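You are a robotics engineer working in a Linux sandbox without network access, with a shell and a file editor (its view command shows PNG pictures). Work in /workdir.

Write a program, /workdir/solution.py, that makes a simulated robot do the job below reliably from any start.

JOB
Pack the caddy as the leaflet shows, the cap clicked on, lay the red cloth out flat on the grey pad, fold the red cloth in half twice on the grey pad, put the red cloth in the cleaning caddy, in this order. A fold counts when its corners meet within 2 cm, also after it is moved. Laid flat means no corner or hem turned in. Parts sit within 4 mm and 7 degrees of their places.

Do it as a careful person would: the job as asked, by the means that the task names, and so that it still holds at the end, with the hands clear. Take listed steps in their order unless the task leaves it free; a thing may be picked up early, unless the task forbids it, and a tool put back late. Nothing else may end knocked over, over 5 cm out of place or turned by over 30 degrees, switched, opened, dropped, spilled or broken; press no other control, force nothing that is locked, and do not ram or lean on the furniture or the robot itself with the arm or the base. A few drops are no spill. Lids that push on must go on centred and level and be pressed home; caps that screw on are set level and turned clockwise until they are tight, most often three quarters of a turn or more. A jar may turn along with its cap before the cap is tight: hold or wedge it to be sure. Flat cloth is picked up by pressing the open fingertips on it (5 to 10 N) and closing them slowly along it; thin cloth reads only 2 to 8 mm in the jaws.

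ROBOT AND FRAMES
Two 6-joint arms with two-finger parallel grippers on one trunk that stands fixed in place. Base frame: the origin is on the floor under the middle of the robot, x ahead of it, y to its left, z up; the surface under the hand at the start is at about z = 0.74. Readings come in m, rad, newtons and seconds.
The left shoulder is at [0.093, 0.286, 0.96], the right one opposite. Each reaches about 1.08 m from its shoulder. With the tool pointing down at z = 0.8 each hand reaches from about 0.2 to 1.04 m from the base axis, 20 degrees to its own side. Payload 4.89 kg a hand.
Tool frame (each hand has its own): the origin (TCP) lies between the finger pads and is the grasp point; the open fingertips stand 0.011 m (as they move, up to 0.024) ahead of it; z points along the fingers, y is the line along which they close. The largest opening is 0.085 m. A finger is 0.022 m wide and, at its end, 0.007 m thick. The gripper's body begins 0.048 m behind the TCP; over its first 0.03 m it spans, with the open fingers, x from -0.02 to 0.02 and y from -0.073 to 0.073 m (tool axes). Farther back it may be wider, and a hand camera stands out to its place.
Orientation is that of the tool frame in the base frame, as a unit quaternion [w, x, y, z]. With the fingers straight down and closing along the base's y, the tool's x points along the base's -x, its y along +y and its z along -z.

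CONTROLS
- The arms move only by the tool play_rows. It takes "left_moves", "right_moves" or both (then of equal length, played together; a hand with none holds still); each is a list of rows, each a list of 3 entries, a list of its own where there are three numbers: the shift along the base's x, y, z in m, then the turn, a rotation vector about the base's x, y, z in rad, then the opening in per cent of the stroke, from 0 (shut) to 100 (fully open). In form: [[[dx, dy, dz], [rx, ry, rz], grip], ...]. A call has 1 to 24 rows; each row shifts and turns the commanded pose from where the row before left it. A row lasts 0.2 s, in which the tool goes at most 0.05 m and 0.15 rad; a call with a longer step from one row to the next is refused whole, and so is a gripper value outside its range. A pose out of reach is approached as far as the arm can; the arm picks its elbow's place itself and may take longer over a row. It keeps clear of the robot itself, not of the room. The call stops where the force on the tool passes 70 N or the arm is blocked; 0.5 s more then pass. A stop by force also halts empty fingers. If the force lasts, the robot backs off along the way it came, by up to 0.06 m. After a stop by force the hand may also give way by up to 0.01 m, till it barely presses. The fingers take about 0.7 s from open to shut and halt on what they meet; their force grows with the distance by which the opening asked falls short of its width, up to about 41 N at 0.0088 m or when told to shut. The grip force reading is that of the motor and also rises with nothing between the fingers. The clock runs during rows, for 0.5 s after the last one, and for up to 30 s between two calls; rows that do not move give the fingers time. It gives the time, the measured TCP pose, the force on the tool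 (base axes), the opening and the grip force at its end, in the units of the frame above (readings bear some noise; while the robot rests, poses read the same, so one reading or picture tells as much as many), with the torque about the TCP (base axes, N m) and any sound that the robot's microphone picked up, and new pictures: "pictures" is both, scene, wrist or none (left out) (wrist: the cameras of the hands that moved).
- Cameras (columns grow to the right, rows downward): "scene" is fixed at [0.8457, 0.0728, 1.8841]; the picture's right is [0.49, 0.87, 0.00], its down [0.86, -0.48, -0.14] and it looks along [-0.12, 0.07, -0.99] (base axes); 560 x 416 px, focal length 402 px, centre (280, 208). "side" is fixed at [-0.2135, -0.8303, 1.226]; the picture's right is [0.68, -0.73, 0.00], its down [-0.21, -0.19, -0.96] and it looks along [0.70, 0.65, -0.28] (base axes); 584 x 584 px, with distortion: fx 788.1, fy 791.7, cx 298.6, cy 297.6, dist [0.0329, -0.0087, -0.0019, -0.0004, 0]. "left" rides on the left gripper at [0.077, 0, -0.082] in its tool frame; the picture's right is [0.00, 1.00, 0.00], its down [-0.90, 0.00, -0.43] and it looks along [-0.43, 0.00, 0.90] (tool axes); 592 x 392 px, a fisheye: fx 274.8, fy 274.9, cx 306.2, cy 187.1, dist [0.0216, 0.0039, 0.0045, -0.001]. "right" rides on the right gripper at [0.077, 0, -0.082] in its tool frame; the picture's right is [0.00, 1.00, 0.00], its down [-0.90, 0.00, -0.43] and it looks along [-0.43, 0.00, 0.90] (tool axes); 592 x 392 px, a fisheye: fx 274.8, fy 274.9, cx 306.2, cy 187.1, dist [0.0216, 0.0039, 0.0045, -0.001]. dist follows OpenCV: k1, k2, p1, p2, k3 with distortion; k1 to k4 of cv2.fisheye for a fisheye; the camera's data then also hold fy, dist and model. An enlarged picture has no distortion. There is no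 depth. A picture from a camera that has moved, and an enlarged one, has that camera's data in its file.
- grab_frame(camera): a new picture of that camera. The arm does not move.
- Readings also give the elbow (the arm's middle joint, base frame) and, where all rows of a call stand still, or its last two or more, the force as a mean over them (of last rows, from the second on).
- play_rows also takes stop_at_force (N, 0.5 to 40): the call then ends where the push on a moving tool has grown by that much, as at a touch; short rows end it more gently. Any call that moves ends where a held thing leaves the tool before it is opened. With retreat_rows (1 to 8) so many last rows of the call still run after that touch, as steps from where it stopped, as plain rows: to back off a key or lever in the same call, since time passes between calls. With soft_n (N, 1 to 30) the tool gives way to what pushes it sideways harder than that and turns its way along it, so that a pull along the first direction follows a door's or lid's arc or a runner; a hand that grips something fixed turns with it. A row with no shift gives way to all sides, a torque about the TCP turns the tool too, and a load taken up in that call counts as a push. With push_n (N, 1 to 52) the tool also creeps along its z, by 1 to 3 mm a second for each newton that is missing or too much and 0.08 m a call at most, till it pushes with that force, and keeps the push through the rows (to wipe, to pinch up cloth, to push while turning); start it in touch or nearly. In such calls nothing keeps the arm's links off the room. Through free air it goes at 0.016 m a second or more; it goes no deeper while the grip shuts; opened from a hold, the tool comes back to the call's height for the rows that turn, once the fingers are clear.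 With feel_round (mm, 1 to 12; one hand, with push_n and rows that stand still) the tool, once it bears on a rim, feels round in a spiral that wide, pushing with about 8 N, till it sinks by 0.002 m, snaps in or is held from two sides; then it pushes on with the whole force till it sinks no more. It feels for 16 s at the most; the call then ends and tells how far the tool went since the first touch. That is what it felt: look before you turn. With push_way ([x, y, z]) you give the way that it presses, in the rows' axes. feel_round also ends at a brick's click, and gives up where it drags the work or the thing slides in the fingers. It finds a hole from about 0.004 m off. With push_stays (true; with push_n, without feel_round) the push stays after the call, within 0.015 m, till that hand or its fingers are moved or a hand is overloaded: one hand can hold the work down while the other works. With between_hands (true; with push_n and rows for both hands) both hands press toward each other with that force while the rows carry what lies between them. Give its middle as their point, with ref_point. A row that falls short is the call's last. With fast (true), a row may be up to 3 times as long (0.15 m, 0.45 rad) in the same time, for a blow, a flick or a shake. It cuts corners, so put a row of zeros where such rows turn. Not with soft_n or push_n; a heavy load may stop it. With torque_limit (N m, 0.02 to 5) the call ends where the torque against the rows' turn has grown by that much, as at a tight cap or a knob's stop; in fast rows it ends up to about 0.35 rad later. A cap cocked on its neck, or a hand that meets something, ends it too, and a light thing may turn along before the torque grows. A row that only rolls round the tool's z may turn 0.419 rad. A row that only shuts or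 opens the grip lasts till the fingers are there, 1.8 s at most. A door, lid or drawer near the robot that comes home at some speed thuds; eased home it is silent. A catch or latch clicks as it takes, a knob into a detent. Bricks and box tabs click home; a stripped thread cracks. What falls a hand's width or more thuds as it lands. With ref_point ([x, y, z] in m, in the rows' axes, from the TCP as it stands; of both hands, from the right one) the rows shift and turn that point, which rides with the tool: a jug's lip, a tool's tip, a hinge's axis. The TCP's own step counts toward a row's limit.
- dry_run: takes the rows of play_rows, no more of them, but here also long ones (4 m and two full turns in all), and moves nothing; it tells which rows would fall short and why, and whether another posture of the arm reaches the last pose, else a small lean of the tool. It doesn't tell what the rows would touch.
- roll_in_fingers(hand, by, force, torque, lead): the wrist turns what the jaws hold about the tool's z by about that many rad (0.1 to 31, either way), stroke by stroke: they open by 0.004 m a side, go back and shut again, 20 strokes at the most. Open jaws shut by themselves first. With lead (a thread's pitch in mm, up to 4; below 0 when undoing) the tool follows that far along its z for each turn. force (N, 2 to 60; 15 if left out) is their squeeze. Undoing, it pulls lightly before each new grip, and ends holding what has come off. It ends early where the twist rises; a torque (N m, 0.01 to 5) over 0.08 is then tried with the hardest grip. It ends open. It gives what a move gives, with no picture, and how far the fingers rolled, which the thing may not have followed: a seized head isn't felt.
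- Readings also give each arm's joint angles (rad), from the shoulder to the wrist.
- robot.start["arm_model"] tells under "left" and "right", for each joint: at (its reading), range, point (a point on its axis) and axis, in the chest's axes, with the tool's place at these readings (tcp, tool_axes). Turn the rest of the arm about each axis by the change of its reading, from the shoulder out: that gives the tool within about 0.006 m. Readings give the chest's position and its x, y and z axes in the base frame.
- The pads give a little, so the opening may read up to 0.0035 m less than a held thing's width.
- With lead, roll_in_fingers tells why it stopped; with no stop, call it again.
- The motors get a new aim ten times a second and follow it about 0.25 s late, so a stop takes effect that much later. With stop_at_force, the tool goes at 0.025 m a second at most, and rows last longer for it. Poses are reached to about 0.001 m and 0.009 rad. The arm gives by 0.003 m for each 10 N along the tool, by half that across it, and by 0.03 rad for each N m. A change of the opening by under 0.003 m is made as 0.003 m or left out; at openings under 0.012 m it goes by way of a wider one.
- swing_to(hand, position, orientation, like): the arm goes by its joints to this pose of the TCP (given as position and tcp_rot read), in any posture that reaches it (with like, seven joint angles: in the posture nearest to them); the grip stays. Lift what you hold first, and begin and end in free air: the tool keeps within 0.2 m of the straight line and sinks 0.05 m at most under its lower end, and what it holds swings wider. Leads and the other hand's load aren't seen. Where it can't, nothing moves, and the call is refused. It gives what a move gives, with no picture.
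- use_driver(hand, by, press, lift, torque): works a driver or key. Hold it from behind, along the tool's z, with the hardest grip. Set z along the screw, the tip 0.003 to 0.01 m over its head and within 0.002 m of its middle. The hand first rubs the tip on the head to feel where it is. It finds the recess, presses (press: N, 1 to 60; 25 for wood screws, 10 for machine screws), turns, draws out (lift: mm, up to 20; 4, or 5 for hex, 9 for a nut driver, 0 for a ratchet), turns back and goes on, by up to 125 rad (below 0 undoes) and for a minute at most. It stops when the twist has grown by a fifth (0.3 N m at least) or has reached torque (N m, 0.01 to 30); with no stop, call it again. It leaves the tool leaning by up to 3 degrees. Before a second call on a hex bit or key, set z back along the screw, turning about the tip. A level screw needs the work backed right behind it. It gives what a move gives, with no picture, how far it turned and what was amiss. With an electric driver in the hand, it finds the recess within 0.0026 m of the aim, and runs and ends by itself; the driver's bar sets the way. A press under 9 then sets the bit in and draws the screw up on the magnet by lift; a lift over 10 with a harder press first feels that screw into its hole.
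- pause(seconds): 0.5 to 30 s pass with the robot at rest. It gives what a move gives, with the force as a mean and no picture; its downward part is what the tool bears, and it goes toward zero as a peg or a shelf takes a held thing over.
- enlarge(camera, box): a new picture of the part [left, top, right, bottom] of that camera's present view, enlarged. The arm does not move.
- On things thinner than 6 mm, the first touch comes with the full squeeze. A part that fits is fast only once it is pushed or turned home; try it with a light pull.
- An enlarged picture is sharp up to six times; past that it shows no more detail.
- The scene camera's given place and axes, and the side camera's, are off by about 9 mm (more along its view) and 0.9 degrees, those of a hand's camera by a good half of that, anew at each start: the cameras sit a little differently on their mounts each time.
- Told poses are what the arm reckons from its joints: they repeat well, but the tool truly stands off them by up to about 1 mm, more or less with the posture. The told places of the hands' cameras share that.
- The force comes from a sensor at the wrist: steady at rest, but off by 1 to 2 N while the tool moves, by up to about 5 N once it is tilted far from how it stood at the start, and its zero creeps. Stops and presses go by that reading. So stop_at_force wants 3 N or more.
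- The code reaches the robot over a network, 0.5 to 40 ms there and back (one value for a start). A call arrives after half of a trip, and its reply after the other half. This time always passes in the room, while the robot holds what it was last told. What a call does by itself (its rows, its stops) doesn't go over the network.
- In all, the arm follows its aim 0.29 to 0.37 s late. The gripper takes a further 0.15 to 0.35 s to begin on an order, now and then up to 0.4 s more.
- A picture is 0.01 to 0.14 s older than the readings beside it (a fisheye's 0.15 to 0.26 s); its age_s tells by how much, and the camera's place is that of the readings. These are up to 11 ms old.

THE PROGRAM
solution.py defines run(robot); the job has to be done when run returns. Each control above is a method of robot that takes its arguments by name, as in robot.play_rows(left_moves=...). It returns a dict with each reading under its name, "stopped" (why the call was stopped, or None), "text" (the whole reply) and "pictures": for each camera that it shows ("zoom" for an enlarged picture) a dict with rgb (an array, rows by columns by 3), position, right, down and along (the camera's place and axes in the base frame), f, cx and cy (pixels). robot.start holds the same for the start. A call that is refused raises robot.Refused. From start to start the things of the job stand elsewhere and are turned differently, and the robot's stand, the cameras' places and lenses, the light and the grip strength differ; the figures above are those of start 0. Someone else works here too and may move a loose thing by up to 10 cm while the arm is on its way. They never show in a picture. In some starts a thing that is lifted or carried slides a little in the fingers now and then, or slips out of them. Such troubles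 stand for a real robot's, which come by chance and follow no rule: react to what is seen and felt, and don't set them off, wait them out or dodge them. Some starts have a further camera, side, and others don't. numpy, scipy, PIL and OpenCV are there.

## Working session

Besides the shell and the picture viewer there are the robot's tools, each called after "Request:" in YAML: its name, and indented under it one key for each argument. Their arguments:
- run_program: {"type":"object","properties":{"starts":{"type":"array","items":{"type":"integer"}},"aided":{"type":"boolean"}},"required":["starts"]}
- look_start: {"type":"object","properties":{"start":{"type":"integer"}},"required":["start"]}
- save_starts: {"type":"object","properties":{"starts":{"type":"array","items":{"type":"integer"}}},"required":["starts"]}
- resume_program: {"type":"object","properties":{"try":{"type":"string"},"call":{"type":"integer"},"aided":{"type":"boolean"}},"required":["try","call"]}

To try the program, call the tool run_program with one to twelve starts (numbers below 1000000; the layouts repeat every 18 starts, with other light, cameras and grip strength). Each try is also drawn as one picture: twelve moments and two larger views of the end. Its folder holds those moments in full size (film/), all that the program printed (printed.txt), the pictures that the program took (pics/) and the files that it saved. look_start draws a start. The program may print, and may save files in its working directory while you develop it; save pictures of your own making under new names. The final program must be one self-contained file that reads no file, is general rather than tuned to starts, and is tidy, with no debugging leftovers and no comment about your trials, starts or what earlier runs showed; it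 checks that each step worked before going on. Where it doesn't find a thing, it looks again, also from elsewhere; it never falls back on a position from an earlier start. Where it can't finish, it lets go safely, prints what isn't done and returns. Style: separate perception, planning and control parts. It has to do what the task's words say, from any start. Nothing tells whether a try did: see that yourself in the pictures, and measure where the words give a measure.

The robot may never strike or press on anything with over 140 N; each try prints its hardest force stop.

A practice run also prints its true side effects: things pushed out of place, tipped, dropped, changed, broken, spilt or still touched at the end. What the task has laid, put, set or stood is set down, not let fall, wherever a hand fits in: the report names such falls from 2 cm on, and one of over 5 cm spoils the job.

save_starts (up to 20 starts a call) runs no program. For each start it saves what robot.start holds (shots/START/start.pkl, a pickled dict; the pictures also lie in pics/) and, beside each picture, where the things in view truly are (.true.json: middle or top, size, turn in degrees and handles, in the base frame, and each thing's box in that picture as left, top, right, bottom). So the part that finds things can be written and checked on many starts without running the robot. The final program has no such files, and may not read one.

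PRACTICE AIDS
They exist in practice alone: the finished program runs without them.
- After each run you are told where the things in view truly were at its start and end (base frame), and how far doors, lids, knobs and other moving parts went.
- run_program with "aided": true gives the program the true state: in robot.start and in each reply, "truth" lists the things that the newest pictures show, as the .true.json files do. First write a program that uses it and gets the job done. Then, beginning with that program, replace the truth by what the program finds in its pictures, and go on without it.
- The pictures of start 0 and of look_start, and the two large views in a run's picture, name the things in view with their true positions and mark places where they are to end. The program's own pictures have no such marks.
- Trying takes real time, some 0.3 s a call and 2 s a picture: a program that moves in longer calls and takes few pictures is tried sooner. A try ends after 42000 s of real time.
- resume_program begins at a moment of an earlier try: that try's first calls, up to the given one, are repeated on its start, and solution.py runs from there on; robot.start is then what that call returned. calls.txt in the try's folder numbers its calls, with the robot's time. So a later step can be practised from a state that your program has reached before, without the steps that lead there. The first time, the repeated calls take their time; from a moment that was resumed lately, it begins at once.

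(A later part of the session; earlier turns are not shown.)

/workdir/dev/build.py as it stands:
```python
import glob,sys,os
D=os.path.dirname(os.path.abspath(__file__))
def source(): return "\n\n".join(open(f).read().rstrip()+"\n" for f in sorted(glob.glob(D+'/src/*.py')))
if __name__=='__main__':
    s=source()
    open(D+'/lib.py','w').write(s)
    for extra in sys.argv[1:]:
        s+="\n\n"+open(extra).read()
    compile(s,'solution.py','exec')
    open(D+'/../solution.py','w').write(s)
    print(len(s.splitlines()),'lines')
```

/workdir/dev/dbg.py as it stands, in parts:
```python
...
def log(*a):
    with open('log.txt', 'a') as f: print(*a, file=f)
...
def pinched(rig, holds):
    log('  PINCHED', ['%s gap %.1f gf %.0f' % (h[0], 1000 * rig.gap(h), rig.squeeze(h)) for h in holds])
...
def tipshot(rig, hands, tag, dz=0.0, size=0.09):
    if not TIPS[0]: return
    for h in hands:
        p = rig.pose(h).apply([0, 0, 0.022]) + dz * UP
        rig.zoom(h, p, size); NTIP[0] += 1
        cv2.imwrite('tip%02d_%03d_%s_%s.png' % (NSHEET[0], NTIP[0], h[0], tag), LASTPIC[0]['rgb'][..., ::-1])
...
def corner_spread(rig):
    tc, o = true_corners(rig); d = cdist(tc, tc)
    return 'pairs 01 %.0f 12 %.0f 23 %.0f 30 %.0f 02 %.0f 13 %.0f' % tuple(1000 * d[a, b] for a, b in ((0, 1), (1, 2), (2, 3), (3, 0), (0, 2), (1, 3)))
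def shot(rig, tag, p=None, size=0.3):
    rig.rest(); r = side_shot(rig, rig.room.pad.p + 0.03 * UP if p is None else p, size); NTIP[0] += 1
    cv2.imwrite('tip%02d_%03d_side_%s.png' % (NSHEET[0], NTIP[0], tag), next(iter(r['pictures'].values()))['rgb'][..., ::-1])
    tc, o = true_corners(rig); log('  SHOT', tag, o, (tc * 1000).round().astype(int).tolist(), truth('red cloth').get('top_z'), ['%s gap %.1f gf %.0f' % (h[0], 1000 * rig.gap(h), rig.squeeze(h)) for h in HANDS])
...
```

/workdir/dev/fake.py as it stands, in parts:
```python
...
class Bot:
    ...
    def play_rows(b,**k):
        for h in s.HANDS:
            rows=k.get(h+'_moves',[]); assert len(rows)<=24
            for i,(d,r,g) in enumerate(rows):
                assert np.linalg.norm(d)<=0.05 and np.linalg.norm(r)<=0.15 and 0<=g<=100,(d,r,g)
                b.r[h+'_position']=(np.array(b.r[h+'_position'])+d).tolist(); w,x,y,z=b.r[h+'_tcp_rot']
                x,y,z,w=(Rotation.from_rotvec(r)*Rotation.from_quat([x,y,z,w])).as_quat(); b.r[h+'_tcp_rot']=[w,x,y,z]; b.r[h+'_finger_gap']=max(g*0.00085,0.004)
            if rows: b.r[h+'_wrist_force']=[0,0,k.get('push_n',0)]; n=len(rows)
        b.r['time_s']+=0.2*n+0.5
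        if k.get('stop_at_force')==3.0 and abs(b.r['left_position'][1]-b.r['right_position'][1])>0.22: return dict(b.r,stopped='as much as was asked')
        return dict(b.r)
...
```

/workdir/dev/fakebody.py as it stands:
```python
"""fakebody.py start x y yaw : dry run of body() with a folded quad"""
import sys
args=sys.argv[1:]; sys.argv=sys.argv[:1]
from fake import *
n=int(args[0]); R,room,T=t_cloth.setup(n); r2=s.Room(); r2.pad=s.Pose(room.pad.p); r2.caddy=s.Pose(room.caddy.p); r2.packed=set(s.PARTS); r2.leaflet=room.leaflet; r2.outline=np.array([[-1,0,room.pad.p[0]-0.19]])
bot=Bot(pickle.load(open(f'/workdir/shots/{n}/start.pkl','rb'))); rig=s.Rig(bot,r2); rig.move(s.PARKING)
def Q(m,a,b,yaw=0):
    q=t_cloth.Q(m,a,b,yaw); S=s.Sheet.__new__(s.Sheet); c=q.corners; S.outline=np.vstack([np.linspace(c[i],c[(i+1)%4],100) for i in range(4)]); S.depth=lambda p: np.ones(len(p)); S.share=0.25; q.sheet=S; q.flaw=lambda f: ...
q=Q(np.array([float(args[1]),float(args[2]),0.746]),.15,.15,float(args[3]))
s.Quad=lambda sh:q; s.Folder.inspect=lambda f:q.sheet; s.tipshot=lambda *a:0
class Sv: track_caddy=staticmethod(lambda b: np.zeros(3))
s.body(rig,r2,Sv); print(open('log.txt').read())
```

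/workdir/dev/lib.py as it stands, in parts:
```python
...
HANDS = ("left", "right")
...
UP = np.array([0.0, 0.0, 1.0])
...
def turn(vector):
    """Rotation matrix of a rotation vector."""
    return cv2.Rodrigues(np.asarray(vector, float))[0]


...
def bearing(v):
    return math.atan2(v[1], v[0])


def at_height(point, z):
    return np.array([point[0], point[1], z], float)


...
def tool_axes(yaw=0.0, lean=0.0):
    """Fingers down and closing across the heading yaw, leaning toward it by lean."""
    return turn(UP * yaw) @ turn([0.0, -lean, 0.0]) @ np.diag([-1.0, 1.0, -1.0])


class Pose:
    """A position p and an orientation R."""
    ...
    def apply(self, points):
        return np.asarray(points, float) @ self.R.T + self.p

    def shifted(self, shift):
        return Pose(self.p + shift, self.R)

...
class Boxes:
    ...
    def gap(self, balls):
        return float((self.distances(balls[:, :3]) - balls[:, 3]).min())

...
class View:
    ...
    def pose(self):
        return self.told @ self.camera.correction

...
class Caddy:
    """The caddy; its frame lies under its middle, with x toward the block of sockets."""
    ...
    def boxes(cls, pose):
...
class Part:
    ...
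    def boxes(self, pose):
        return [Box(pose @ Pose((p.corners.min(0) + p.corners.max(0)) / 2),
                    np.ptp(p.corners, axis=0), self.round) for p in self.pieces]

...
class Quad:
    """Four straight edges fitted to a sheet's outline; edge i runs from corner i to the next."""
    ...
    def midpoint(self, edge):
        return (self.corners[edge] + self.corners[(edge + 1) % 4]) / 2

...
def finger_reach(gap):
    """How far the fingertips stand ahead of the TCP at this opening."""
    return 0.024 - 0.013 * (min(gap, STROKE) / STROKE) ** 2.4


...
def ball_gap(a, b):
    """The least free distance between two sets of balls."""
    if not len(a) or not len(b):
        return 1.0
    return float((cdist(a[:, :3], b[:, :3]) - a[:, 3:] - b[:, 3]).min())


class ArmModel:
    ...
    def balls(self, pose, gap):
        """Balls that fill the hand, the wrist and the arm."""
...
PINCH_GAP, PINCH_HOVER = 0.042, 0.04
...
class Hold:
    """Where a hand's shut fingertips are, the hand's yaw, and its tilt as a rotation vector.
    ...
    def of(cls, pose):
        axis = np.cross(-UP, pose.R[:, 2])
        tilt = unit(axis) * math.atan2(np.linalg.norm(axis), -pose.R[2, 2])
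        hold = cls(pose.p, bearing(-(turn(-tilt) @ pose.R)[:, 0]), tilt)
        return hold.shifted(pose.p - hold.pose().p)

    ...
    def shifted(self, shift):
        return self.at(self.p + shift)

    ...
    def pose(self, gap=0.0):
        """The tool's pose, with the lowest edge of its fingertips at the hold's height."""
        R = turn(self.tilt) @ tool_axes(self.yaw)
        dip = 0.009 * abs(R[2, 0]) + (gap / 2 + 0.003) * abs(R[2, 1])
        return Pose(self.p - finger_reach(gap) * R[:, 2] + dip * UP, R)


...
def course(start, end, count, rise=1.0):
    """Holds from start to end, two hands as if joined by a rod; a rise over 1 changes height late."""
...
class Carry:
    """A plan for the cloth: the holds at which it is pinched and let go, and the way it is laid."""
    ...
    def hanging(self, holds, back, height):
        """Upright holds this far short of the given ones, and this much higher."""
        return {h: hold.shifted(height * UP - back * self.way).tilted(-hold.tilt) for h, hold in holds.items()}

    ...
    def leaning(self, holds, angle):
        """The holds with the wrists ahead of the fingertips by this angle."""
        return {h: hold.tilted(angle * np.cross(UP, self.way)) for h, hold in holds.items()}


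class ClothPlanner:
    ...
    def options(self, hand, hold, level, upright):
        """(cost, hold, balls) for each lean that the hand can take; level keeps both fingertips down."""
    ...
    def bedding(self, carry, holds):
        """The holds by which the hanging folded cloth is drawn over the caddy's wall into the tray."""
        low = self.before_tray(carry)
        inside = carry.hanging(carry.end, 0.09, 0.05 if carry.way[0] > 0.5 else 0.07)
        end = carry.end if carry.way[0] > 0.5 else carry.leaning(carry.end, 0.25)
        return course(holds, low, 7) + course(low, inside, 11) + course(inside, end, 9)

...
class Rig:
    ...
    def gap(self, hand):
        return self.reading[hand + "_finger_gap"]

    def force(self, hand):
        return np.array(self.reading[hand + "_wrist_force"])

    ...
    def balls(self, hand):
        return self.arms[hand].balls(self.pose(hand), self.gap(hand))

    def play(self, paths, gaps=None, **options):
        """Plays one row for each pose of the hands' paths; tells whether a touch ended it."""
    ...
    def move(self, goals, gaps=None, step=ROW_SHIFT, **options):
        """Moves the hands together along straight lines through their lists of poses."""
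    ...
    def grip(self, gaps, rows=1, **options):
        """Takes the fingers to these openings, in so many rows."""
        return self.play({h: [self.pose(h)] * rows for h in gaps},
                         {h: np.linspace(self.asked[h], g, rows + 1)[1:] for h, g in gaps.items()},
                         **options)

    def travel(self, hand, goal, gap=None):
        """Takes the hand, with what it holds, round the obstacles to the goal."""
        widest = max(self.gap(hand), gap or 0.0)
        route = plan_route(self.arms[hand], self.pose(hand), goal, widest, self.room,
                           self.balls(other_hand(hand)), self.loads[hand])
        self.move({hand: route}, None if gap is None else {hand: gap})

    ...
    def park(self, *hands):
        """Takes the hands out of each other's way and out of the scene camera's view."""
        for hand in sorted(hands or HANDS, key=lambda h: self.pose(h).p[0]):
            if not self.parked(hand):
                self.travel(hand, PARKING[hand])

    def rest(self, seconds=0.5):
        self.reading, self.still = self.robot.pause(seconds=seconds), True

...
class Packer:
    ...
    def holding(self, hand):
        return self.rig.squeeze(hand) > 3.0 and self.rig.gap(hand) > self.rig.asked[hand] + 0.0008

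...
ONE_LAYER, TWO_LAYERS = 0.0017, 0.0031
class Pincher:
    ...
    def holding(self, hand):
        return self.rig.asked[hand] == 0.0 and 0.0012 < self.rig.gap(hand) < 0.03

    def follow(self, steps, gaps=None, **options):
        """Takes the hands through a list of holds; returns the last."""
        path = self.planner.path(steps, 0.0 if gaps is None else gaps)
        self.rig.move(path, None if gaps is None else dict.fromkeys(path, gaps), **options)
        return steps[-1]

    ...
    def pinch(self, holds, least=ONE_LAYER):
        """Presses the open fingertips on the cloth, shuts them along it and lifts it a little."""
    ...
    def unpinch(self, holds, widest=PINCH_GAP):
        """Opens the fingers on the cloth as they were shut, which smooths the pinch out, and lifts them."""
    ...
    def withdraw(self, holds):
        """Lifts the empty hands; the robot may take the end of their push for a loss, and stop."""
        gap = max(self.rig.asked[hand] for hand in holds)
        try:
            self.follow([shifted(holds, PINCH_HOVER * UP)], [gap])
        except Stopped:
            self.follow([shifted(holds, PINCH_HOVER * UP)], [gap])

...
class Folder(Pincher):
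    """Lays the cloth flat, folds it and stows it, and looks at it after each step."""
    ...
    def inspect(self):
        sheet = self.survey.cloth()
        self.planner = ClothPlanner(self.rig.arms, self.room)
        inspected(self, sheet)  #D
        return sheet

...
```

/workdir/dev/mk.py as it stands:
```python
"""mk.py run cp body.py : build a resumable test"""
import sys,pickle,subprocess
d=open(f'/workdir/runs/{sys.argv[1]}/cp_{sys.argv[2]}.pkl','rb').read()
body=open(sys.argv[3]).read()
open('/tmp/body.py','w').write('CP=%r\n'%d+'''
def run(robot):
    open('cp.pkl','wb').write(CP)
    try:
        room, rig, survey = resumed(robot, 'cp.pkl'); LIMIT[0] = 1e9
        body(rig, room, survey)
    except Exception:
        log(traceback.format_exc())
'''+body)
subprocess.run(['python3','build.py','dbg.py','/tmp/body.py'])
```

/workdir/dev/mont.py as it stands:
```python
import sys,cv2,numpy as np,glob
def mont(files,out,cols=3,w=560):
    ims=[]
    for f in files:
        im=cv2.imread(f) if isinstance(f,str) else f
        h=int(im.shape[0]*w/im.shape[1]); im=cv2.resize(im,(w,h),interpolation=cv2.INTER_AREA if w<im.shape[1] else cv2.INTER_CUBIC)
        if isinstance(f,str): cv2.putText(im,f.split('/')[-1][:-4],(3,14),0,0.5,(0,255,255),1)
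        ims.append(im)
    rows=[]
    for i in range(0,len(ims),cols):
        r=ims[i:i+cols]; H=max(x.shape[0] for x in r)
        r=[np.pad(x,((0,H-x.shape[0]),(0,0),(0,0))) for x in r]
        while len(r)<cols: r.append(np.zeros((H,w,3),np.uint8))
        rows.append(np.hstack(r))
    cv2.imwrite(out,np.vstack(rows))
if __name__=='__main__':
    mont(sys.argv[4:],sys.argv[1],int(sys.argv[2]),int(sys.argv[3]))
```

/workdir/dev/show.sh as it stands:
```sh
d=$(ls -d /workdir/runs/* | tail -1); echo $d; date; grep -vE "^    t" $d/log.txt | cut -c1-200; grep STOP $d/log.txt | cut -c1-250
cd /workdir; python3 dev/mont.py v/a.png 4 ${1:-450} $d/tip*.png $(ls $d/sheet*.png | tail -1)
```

```bash
cd /workdir/dev; sed -i 's/max(g\*0.00085,0.004)/max(g*0.00085,0.006)/' fake.py; python3 fakebody.py 9 0.752 -0.018 -0.16 | cut -c1-150
```

```text
    t2.1 8  l [0.45 0.5  1.05] gap 85.0 gf 0 F [0 0 0] r [ 0.45 -0.5   1.05] gap 85.0 gf 0 F [0 0 0]  
X {'a': 0.053, 'inset': 0.006, 'h': 0.135, 'back': 0.055, 'inw': 0.0, 'lean': 0.3, 'roll': 0.6, 'slope': 0.6, 'nip': (0.0, 0.03, 0.042), 'gap': 0.075,
lead [0.8252 0.0026 0.746 ] [-0. -0.  0.]
    t6.2 18  l [0.8286 0.0233 0.8076] gap 42.0 gf 0 F [0 0 0]  
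    t7.5 4 {'stop_at_force': 5.0} l [0.8286 0.0233 0.7736] gap 42.0 gf 0 F [0 0 0]  
    t9.2 6 {'push_n': 7.0} l [0.8286 0.0233 0.7736] gap 42.0 gf 0 F [0. 0. 7.]  
  press left F 7.0 off -0 z 0.7520
    t12.3 13  l [0.8252 0.0026 0.7752] gap 6.0 gf 0 F [0 0 0]  
    t13.6 4  l [0.8252 0.0026 0.7932] gap 6.0 gf 0 F [0 0 0]  
  PINCHED ['l gap 6.0 gf 0']
    t16.9 14  l [0.7622 0.0408 0.9056] gap 6.0 gf 0 F [0 0 0]  
ball gap 0.026168564487748323
    t20.4 15  r [ 0.7565 -0.0778  0.9629] gap 75.0 gf 0 F [0 0 0]  
    t22.9 10  r [ 0.7673 -0.0109  0.8639] gap 75.0 gf 0 F [0 0 0]  
    t23.6 1  r [ 0.7673 -0.0109  0.8639] gap 6.0 gf 0 F [0 0 0]  
  PINCHED ['l gap 6.0 gf 0', 'r gap 6.0 gf 0']
    t24.3 1  l [0.7622 0.0408 0.9056] gap 25.0 gf 0 F [0 0 0]  
    t25.6 4  l [0.7319 0.0626 0.9526] gap 25.0 gf 0 F [0 0 0]  
    t28.9 14  l [0.45 0.5  1.05] gap 25.0 gf 0 F [0 0 0]  
    t31.0 8  r [0.7695 0.0025 0.929 ] gap 6.0 gf 0 F [0 0 0]  
  PLAN cost 0.0 way [ 0. -1.  0.]  r [ 0.793 -0.025  0.746] yaw 1.41 lean 0.08 draw 21 -> [ 0.739 -0.386  0.754] swing -1.41 lean 0.00
    t34.5 15  r [ 0.739 -0.179  0.944] gap 6.0 gf 0 F [0 0 0]  
    t37.6 13  r [ 0.739  -0.2428  0.873 ] gap 6.0 gf 0 F [0 0 0]  
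    t41.5 17  r [ 0.739  -0.3975  0.7765] gap 6.0 gf 0 F [0 0 0]  
    t42.2 1  r [ 0.739  -0.3975  0.7765] gap 22.0 gf 0 F [0 0 0]  
    t43.7 5  r [ 0.739  -0.4273  0.8163] gap 22.0 gf 0 F [0 0 0]  
    t44.4 1  r [ 0.739  -0.4273  0.8563] gap 22.0 gf 0 F [0 0 0]  
STOWED 0
```

Request:
resume_program:
  try: "031_start9"
  call: 315
  aided: true

```text
start 9: the program ran to its end; ended at 671 s after 51 calls; force stops 0; side effects: none; picture: runs/034_start9/film.png
truly, at the start (base frame, m): mister bottle middle [0.864, 0.343, 0.803], turned -60.0 degrees; felt eraser middle [0.842, 0.197, 0.782], turned 113.0 degrees; dusting brush middle [0.662, 0.276, 0.748], turned -7.0 degrees; mister cap middle [1.002, 0.327, 0.756], turned -127.0 degrees; red cloth middle [0.768, 0.305, 0.764], its own corners [[0.742, 0.409, 0.749], [0.796, 0.337, 0.746], [0.712, 0.2, 0.741], [0.725, 0.36, 0.756]], 24% lying open; grey pad top [0.78, -0.035, 0.744], turned -90.0 degrees; cleaning caddy top [0.739, -0.345, 0.746], turned -90.0 degrees; cleaning caddy middle [0.77, -0.345, 0.761], turned -90.0 degrees
truly, at the end (base frame, m): mister bottle middle [0.872, -0.279, 0.811], turned 175.0 degrees; felt eraser middle [0.87, -0.348, 0.79], turned 90.0 degrees; dusting brush middle [0.872, -0.418, 0.816], turned 90.0 degrees; mister cap middle [0.872, -0.279, 0.864], turned -122.0 degrees; red cloth middle [0.737, -0.347, 0.75], its own corners [[0.793, -0.266, 0.747], [0.793, -0.263, 0.748], [0.795, -0.264, 0.749], [0.813, -0.287, 0.754]], 27% lying open; grey pad top [0.78, -0.035, 0.744], turned -90.0 degrees; cleaning caddy top [0.734, -0.347, 0.746], turned -90.0 degrees
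```

```bash
sh /workdir/dev/show.sh
```

```text
/workdir/runs/034_start9
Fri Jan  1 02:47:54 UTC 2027
overview caddy  heap (array([ 0.7536, -0.019 ,  0.7697]), array([0.0743, 0.0736, 0.03  ]))
SHEET 1  area 0.259 true 0.26 [[694, 66, 745], [689, 63, 745], [687, 62, 746], [694, 65, 754]] hems ['154/149', '149/133', '148/131', '145/116'] t602 real 8
  QUAD [[814, -101], [839, 44], [688, 67], [666, -82]] len [147. 153. 150. 150.] blunt [3. 1. 4. 2.] dents [2. 3. 2. 2.] bulge 2
X {'a': 0.053, 'inset': 0.006, 'h': 0.135, 'back': 0.055, 'inw': 0.0, 'lean': 0.3, 'roll': 0.6, 'slope': 0.6, 'nip': (0.0, 0.03, 0.042), 'gap': 0.075, 'way': 'y'} [ 0.8268 -0.0285  0.7457] [ 0.9859 -0
lead [0.8262 0.0041 0.7457] [-0. -0.  0.]
  press left F 7.3 off -24 z 0.7479
  PINCHED ['l gap 5.2 gf 21']
  SHOT lifted 0.1 [[729, 101, 797], [717, 103, 780], [716, 103, 782], [712, 103, 800]] 0.896 ['l gap 5.2 gf 21', 'r gap 22.3 gf 0']
ball gap 0.026769470809017638
  PINCHED ['l gap 5.2 gf 21', 'r gap 4.0 gf 21']
  SHOT nipped 0.08 [[722, 99, 798], [709, 98, 778], [708, 101, 783], [704, 100, 803]] 0.896 ['l gap 5.2 gf 21', 'r gap 4.0 gf 21']
  SHOT hang 0.08 [[778, 47, 779], [767, 39, 771], [763, 43, 773], [726, 62, 802]] 0.944 ['l gap 25.2 gf 0', 'r gap 4.0 gf 20']
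  PLAN cost 0.0 way [ 0. -1.  0.]  r [ 0.794 -0.023  0.746] yaw 1.40 lean 0.08 draw 21 -> [ 0.735 -0.389  0.754] swing -1.39 lean 0.00
  SHOT ferry 0.07 [[780, -179, 794], [773, -172, 784], [776, -169, 787], [799, -135, 819]] 0.957 ['l gap 25.2 gf 0', 'r gap 4.0 gf 20']
  SHOT comb 0.1 [[783, -206, 745], [785, -196, 745], [787, -193, 746], [813, -210, 754]] 0.889 ['l gap 25.2 gf 0', 'r gap 4.0 gf 21']
  SHOT down 0.25 [[793, -265, 747], [793, -263, 748], [795, -264, 749], [813, -283, 754]] 0.788 ['l gap 25.2 gf 0', 'r gap 4.9 gf 21']
overview caddy err [-0.7 -1.6 -0.5] yaw 0.6/-90.0 heap (array([ 0.7335, -0.3493,  0.7697]), array([0.08  , 0.0762, 0.03  ]))
SHEET 2  area 0.264 true 0.27 [[793, -266, 747], [793, -263, 748], [795, -264, 749], [813, -287, 754]] hems ['131/109', '151/66', '140/64', '74/40'] t669 real 521
  QUAD [[813, -418], [812, -262], [646, -288], [673, -434]] len [156. 168. 148. 140.] blunt [ 0. 17.  2.  2.] dents [14. 13.  1.  6.] bulge 3
  SHOT stowed 0.27 [[793, -266, 747], [793, -263, 748], [795, -264, 749], [813, -287, 754]] 0.766 ['l gap 25.2 gf 0', 'r gap 21.6 gf 0']
STOWED pairs 01 3 12 2 23 30 30 30 02 3 13 32
```

View /workdir/v/a.png

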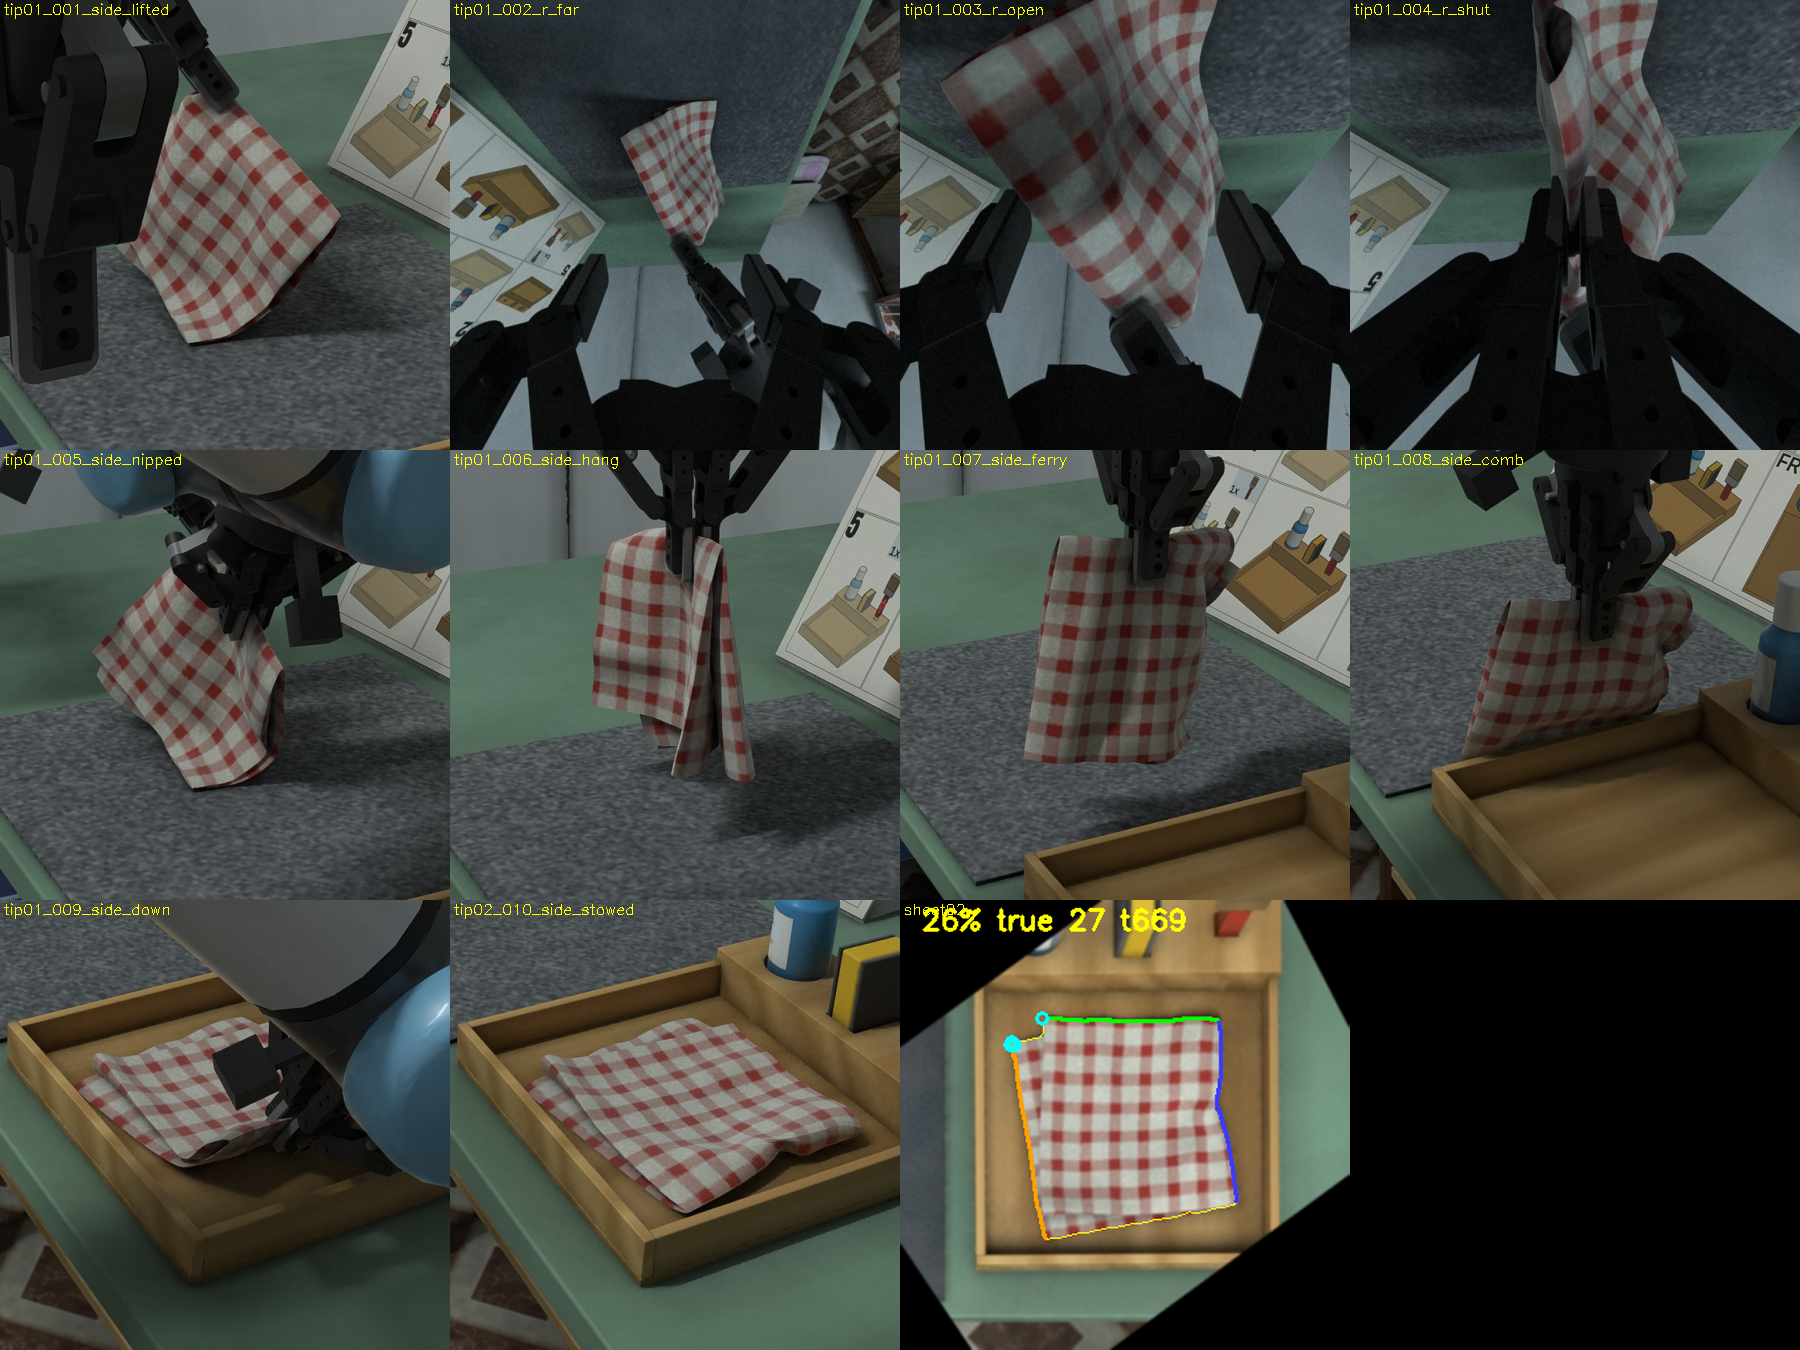

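```bash
cd /workdir/dev; cat > b_s.py <<'EOF'
X = dict(a=0.029, inset=0.008, h=0.06, back=0.012, lean=0.9, gap=0.04, under=0.026, entry=0.0, relax=True)
def body(rig, room, survey):
    f = Folder(rig, room, survey)
    quad = Quad(f.inspect()); pl = f.planner; caddy = room.caddy
    far, right = quad.outs[0], quad.outs[3]; corner = quad.corners[0]; mid = at_height(quad.midpoint(3), room.pad.p[2])
    log('X', X, mid, right)
    lead = Hold(corner - X['a'] * right - X['inset'] * far, bearing(far))
    lead.draw = PINCH_GAP / 2; lead.p += lead.draw * lead.line
    lead = pl.options('left', lead, True, 3.0)[0][1]; log('lead', lead.p, lead.tilt)
    R = turn(X['lean'] * np.cross(UP, right)) @ tool_axes(bearing(right) + math.pi / 2)
    up_way = R[:, 1] * np.sign(R[2, 1])
    def scoop(depth, gap, along=0.0, rise=0.0):
        return Pose(mid - depth * right + along * far + (0.0015 + 0.007 * math.sin(X['lean']) + rise) * UP + gap / 2 * up_way - finger_reach(gap) * R[:, 2], R)
    g = X['gap']
    rig.travel('right', scoop(-0.04, g, 0, 0.03), g)
    rig.move({'right': scoop(-0.04, g, 0, 0.004)}, step=0.012)
    rig.move({'right': scoop(-0.04, g, 0, -0.006)}, step=0.003, stop_at_force=3.0)
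    log('  touch', (rig.pose('right').p - scoop(-0.04, g).p) * 1000)
    rig.move({'right': scoop(-0.04, g)}); rig.rest()
    log('  F', rig.force('right'))
    held = f.pinch({'left': lead}, ONE_LAYER)
    up = {'left': lead.shifted(X['h'] * UP - X['back'] * far + 0.021 * right)}
    f.carry(course(held, up, 8))
    log('ball gap', ball_gap(rig.balls('left'), rig.arms['right'].balls(scoop(X['under'], g), g)), pl.boxes.gap(rig.arms['right'].balls(scoop(-0.04, g), g)))
    shot(rig, 'lifted', mid + 0.03 * UP)
    tipshot(rig, ['right'], 'before', 0, 0.2)
    rig.move({'right': [scoop(0.012, g, X['entry']), scoop(X['under'], g)]}, step=0.008)
    tipshot(rig, ['right'], 'under', 0, 0.16)
    if X['relax']:
        f.unpinch(f.carry(course(up, {'left': lead.shifted(0.01 * UP)}, 7)))
        tipshot(rig, ['right'], 'relaxed', 0, 0.16)
        shot(rig, 'relaxed', mid + 0.03 * UP)
    gaps = np.array([0.034, 0.028, 0.022, 0.016, 0.012, 0, 0, 0, 0])
    rig.play({'right': [scoop(X['under'], max(q, 0.005)) for q in gaps]}, {'right': gaps}); pinched(rig, HANDS)
    tipshot(rig, ['right'], 'shut', 0, 0.16)
    rig.park('left')
    if not f.holding('right'): return
    second = Hold.of(rig.pose('right')); way = -caddy.R[:, 1]
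    end = {'right': Hold(caddy.apply(Caddy.TRAY_MIDDLE) + 0.06 * way + 0.01 * UP, bearing(way) + math.pi / 2)}
    carry = Carry(0, {'right': second}, end, way)
    hang = carry.hanging(end, 0.207, 0.15)
    holds = f.carry(course({'right': second}, hang, 16, 0.7))
    shot(rig, "ferry", rig.pose("right").p - 0.08 * UP)
    steps = pl.bedding(carry, holds)
    f.carry(steps[:13]); shot(rig, 'comb', rig.pose('right').p - 0.04 * UP)
    holds = f.carry(steps[13:] + course(steps[-1], carry.leaning(carry.end, 0.55), 3))
    shot(rig, "down", room.caddy.apply(Caddy.TRAY_MIDDLE))
    rig.grip({'right': 0.022})
    f.withdraw(f.follow(course(holds, shifted(holds, 0.012 * carry.way + 0.02 * UP), 4) + [shifted(holds, 0.03 * carry.way + 0.035 * UP)], [0.022] * 5))
    f.inspect(); shot(rig, "stowed", room.caddy.apply(Caddy.TRAY_MIDDLE))
    log("STOWED", corner_spread(rig))
EOF
python3 mk.py 031_start9 fold2 b_s.py; python3 fakebody.py 9 0.752 -0.018 -0.16 | cut -c1-150
```

```text
3092 lines
    t2.1 8  l [0.45 0.5  1.05] gap 85.0 gf 0 F [0 0 0] r [ 0.45 -0.5   1.05] gap 85.0 gf 0 F [0 0 0]  
X {'a': 0.029, 'inset': 0.008, 'h': 0.06, 'back': 0.012, 'lean': 0.9, 'gap': 0.04, 'under': 0.026, 'entry': 0.0, 'relax': True} [ 0.7401 -0.092   0.74
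lead [ 0.8142 -0.0534  0.746 ] [-0. -0.  0.]
    t5.4 14  r [ 0.7329 -0.1362  0.8102] gap 40.0 gf 0 F [0 0 0]  
    t6.5 3  r [ 0.7329 -0.1362  0.7842] gap 40.0 gf 0 F [0 0 0]  
    t7.8 4 {'stop_at_force': 3.0} r [ 0.7329 -0.1362  0.7742] gap 40.0 gf 0 F [0 0 0] STOP as much as was asked 
  touch [ 0.  0. -6.]
    t8.5 1  r [ 0.7329 -0.1362  0.7802] gap 40.0 gf 0 F [0 0 0]  
  F [0 0 0]
    t13.0 20  l [ 0.8108 -0.0741  0.8076] gap 42.0 gf 0 F [0 0 0]  
    t14.3 4 {'stop_at_force': 5.0} l [ 0.8108 -0.0741  0.7736] gap 42.0 gf 0 F [0 0 0]  
    t16.0 6 {'push_n': 7.0} l [ 0.8108 -0.0741  0.7736] gap 42.0 gf 0 F [0. 0. 7.]  
  press left F 7.0 off -0 z 0.7520
    t19.1 13  l [ 0.8142 -0.0534  0.7752] gap 6.0 gf 0 F [0 0 0]  
    t20.4 4  l [ 0.8142 -0.0534  0.7932] gap 6.0 gf 0 F [0 0 0]  
  PINCHED ['l gap 6.0 gf 0']
    t22.5 8  l [ 0.799  -0.0722  0.83  ] gap 6.0 gf 0 F [0 0 0]  
ball gap 0.015913534201605704 0.002988317240820739
    t24.8 9  r [ 0.7434 -0.071   0.7802] gap 40.0 gf 0 F [0 0 0]  
    t26.7 7  l [ 0.8142 -0.0534  0.78  ] gap 6.0 gf 0 F [0 0 0]  
    t28.8 8  l [ 0.8108 -0.0741  0.7776] gap 42.0 gf 0 F [0 0 0]  
    t29.5 1  l [ 0.8108 -0.0741  0.8176] gap 42.0 gf 0 F [0 0 0]  
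    t31.8 9  r [ 0.7414 -0.0834  0.7679] gap 6.0 gf 0 F [0 0 0]  
  PINCHED ['l gap 42.0 gf 0', 'r gap 6.0 gf 0']
    t36.5 21  l [0.45 0.5  1.05] gap 42.0 gf 0 F [0 0 0]  
    t40.2 16  r [ 0.739 -0.198  0.93 ] gap 6.0 gf 0 F [0 0 0]  
    t43.3 13  r [ 0.739  -0.2618  0.875 ] gap 6.0 gf 0 F [0 0 0]  
    t47.2 17  r [ 0.739  -0.4175  0.778 ] gap 6.0 gf 0 F [0 0 0]  
    t47.9 1  r [ 0.739  -0.4175  0.778 ] gap 22.0 gf 0 F [0 0 0]  
    t49.4 5  r [ 0.739  -0.4473  0.8183] gap 22.0 gf 0 F [0 0 0]  
    t50.1 1  r [ 0.739  -0.4473  0.8583] gap 22.0 gf 0 F [0 0 0]  
STOWED 0
```

```bash
cd /workdir/dev; sed -i 's/scoop(-0.04/scoop(-0.028/g' b_s.py; python3 mk.py 031_start9 fold2 b_s.py; python3 fakebody.py 9 0.752 -0.018 -0.16 | grep ball
```

```text
3092 lines
ball gap 0.015913534201605704 0.007920749810964616
```

Request:
resume_program:
  try: "031_start9"
  call: 315
  aided: true

```text
start 9: the program ran to its end; ended at 673 s after 54 calls; force stops 0; side effects: none; picture: runs/035_start9/film.png
truly, at the start (base frame, m): mister bottle middle [0.864, 0.343, 0.803], turned -60.0 degrees; felt eraser middle [0.842, 0.197, 0.782], turned 113.0 degrees; dusting brush middle [0.662, 0.276, 0.748], turned -7.0 degrees; mister cap middle [1.002, 0.327, 0.756], turned -127.0 degrees; red cloth middle [0.768, 0.305, 0.764], its own corners [[0.742, 0.409, 0.749], [0.796, 0.337, 0.746], [0.712, 0.2, 0.741], [0.725, 0.36, 0.756]], 24% lying open; grey pad top [0.78, -0.035, 0.744], turned -90.0 degrees; cleaning caddy top [0.739, -0.345, 0.746], turned -90.0 degrees; cleaning caddy middle [0.77, -0.345, 0.761], turned -90.0 degrees
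truly, at the end (base frame, m): mister bottle middle [0.872, -0.279, 0.811], turned 175.0 degrees; felt eraser middle [0.87, -0.348, 0.79], turned 90.0 degrees; dusting brush middle [0.872, -0.418, 0.816], turned 90.0 degrees; mister cap middle [0.872, -0.279, 0.864], turned -122.0 degrees; red cloth middle [0.743, -0.319, 0.762], its own corners [[0.675, -0.282, 0.747], [0.646, -0.314, 0.747], [0.704, -0.196, 0.768], [0.741, -0.205, 0.782]], 31% lying open; grey pad top [0.78, -0.035, 0.744], turned -90.0 degrees; cleaning caddy top [0.734, -0.347, 0.746], turned -90.0 degrees
```

```bash
sh /workdir/dev/show.sh
```

```text
/workdir/runs/035_start9
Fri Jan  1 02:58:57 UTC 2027
overview caddy  heap (array([ 0.7536, -0.019 ,  0.7697]), array([0.0743, 0.0736, 0.03  ]))
SHEET 1  area 0.259 true 0.26 [[694, 66, 745], [689, 63, 745], [687, 62, 746], [694, 65, 754]] hems ['154/149', '149/133', '148/131', '145/116'] t602 real 6
  QUAD [[814, -101], [839, 44], [688, 67], [666, -82]] len [147. 153. 150. 150.] blunt [3. 1. 4. 2.] dents [2. 3. 2. 2.] bulge 2
X {'a': 0.029, 'inset': 0.008, 'h': 0.06, 'back': 0.012, 'lean': 0.9, 'gap': 0.04, 'under': 0.026, 'entry': 0.0, 'relax': True} [ 0.7403 -0.0914  0.7437] [-0.1258 -0.9921  0.    ]
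lead [ 0.8138 -0.05    0.7457] [-0. -0.  0.]
  touch [ 0.26   -0.0379 -1.0455]
  F [-1.2 -0.3  3.1]
  press left F 7.2 off 8 z 0.7484
  PINCHED ['l gap 2.0 gf 17']
ball gap 0.016273399939405207 0.009879983490546508
  SHOT lifted 0.22 [[711, 55, 745], [706, 52, 745], [704, 51, 747], [711, 51, 752]] 0.824 ['l gap 2.0 gf 17', 'r gap 40.3 gf 0']
  SHOT relaxed 0.23 [[705, 61, 745], [700, 58, 745], [698, 57, 746], [706, 56, 754]] 0.802 ['l gap 42.5 gf 0', 'r gap 40.3 gf 0']
  PINCHED ['l gap 42.5 gf 0', 'r gap 8.8 gf 18']
  SHOT ferry 0.15 [[691, -216, 769], [659, -221, 802], [693, -131, 745], [726, -119, 745]] 0.928 ['l gap 42.5 gf 0', 'r gap 2.9 gf 6']
  SHOT comb 0.2 [[686, -220, 742], [657, -226, 757], [693, -131, 745], [728, -121, 745]] 0.873 ['l gap 42.5 gf 0', 'r gap 2.9 gf 6']
  SHOT down 0.3 [[675, -282, 747], [646, -314, 747], [703, -196, 767], [741, -205, 782]] 0.8 ['l gap 42.5 gf 0', 'r gap 2.9 gf 21']
overview caddy err [-0.8 -1.4 -0.3] yaw 0.5/-90.0 heap (array([ 0.7236, -0.3275,  0.7697]), array([0.1185, 0.0759, 0.03  ]))
SHEET 2  area 0.305 true 0.31 [[675, -282, 747], [646, -314, 747], [704, -196, 768], [741, -205, 782]] hems ['132/107', '76/27'] t671 real 413
  QUAD [[771, -438], [827, -247], [702, -200], [622, -426]] len [199. 134. 240. 150.] blunt [15. 17.  3. 50.] dents [17. 17. 38. 31.] bulge 15
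  SHOT stowed 0.31 [[675, -282, 747], [646, -314, 747], [704, -196, 768], [741, -205, 782]] 0.8 ['l gap 42.5 gf 0', 'r gap 21.6 gf 0']
STOWED pairs 01 43 12 133 23 41 30 107 02 93 13 149
    t609.2 4 {'stop_at_force': 3.0} r [ 0.7364 -0.1239  0.7789] gap 40.0 gf 0 F [-1.   0.4  3.8] STOP stopped in row 4 (right hand): the force on the tool changed by as much as was asked; the commanded pose now lies on the row's lin 
```

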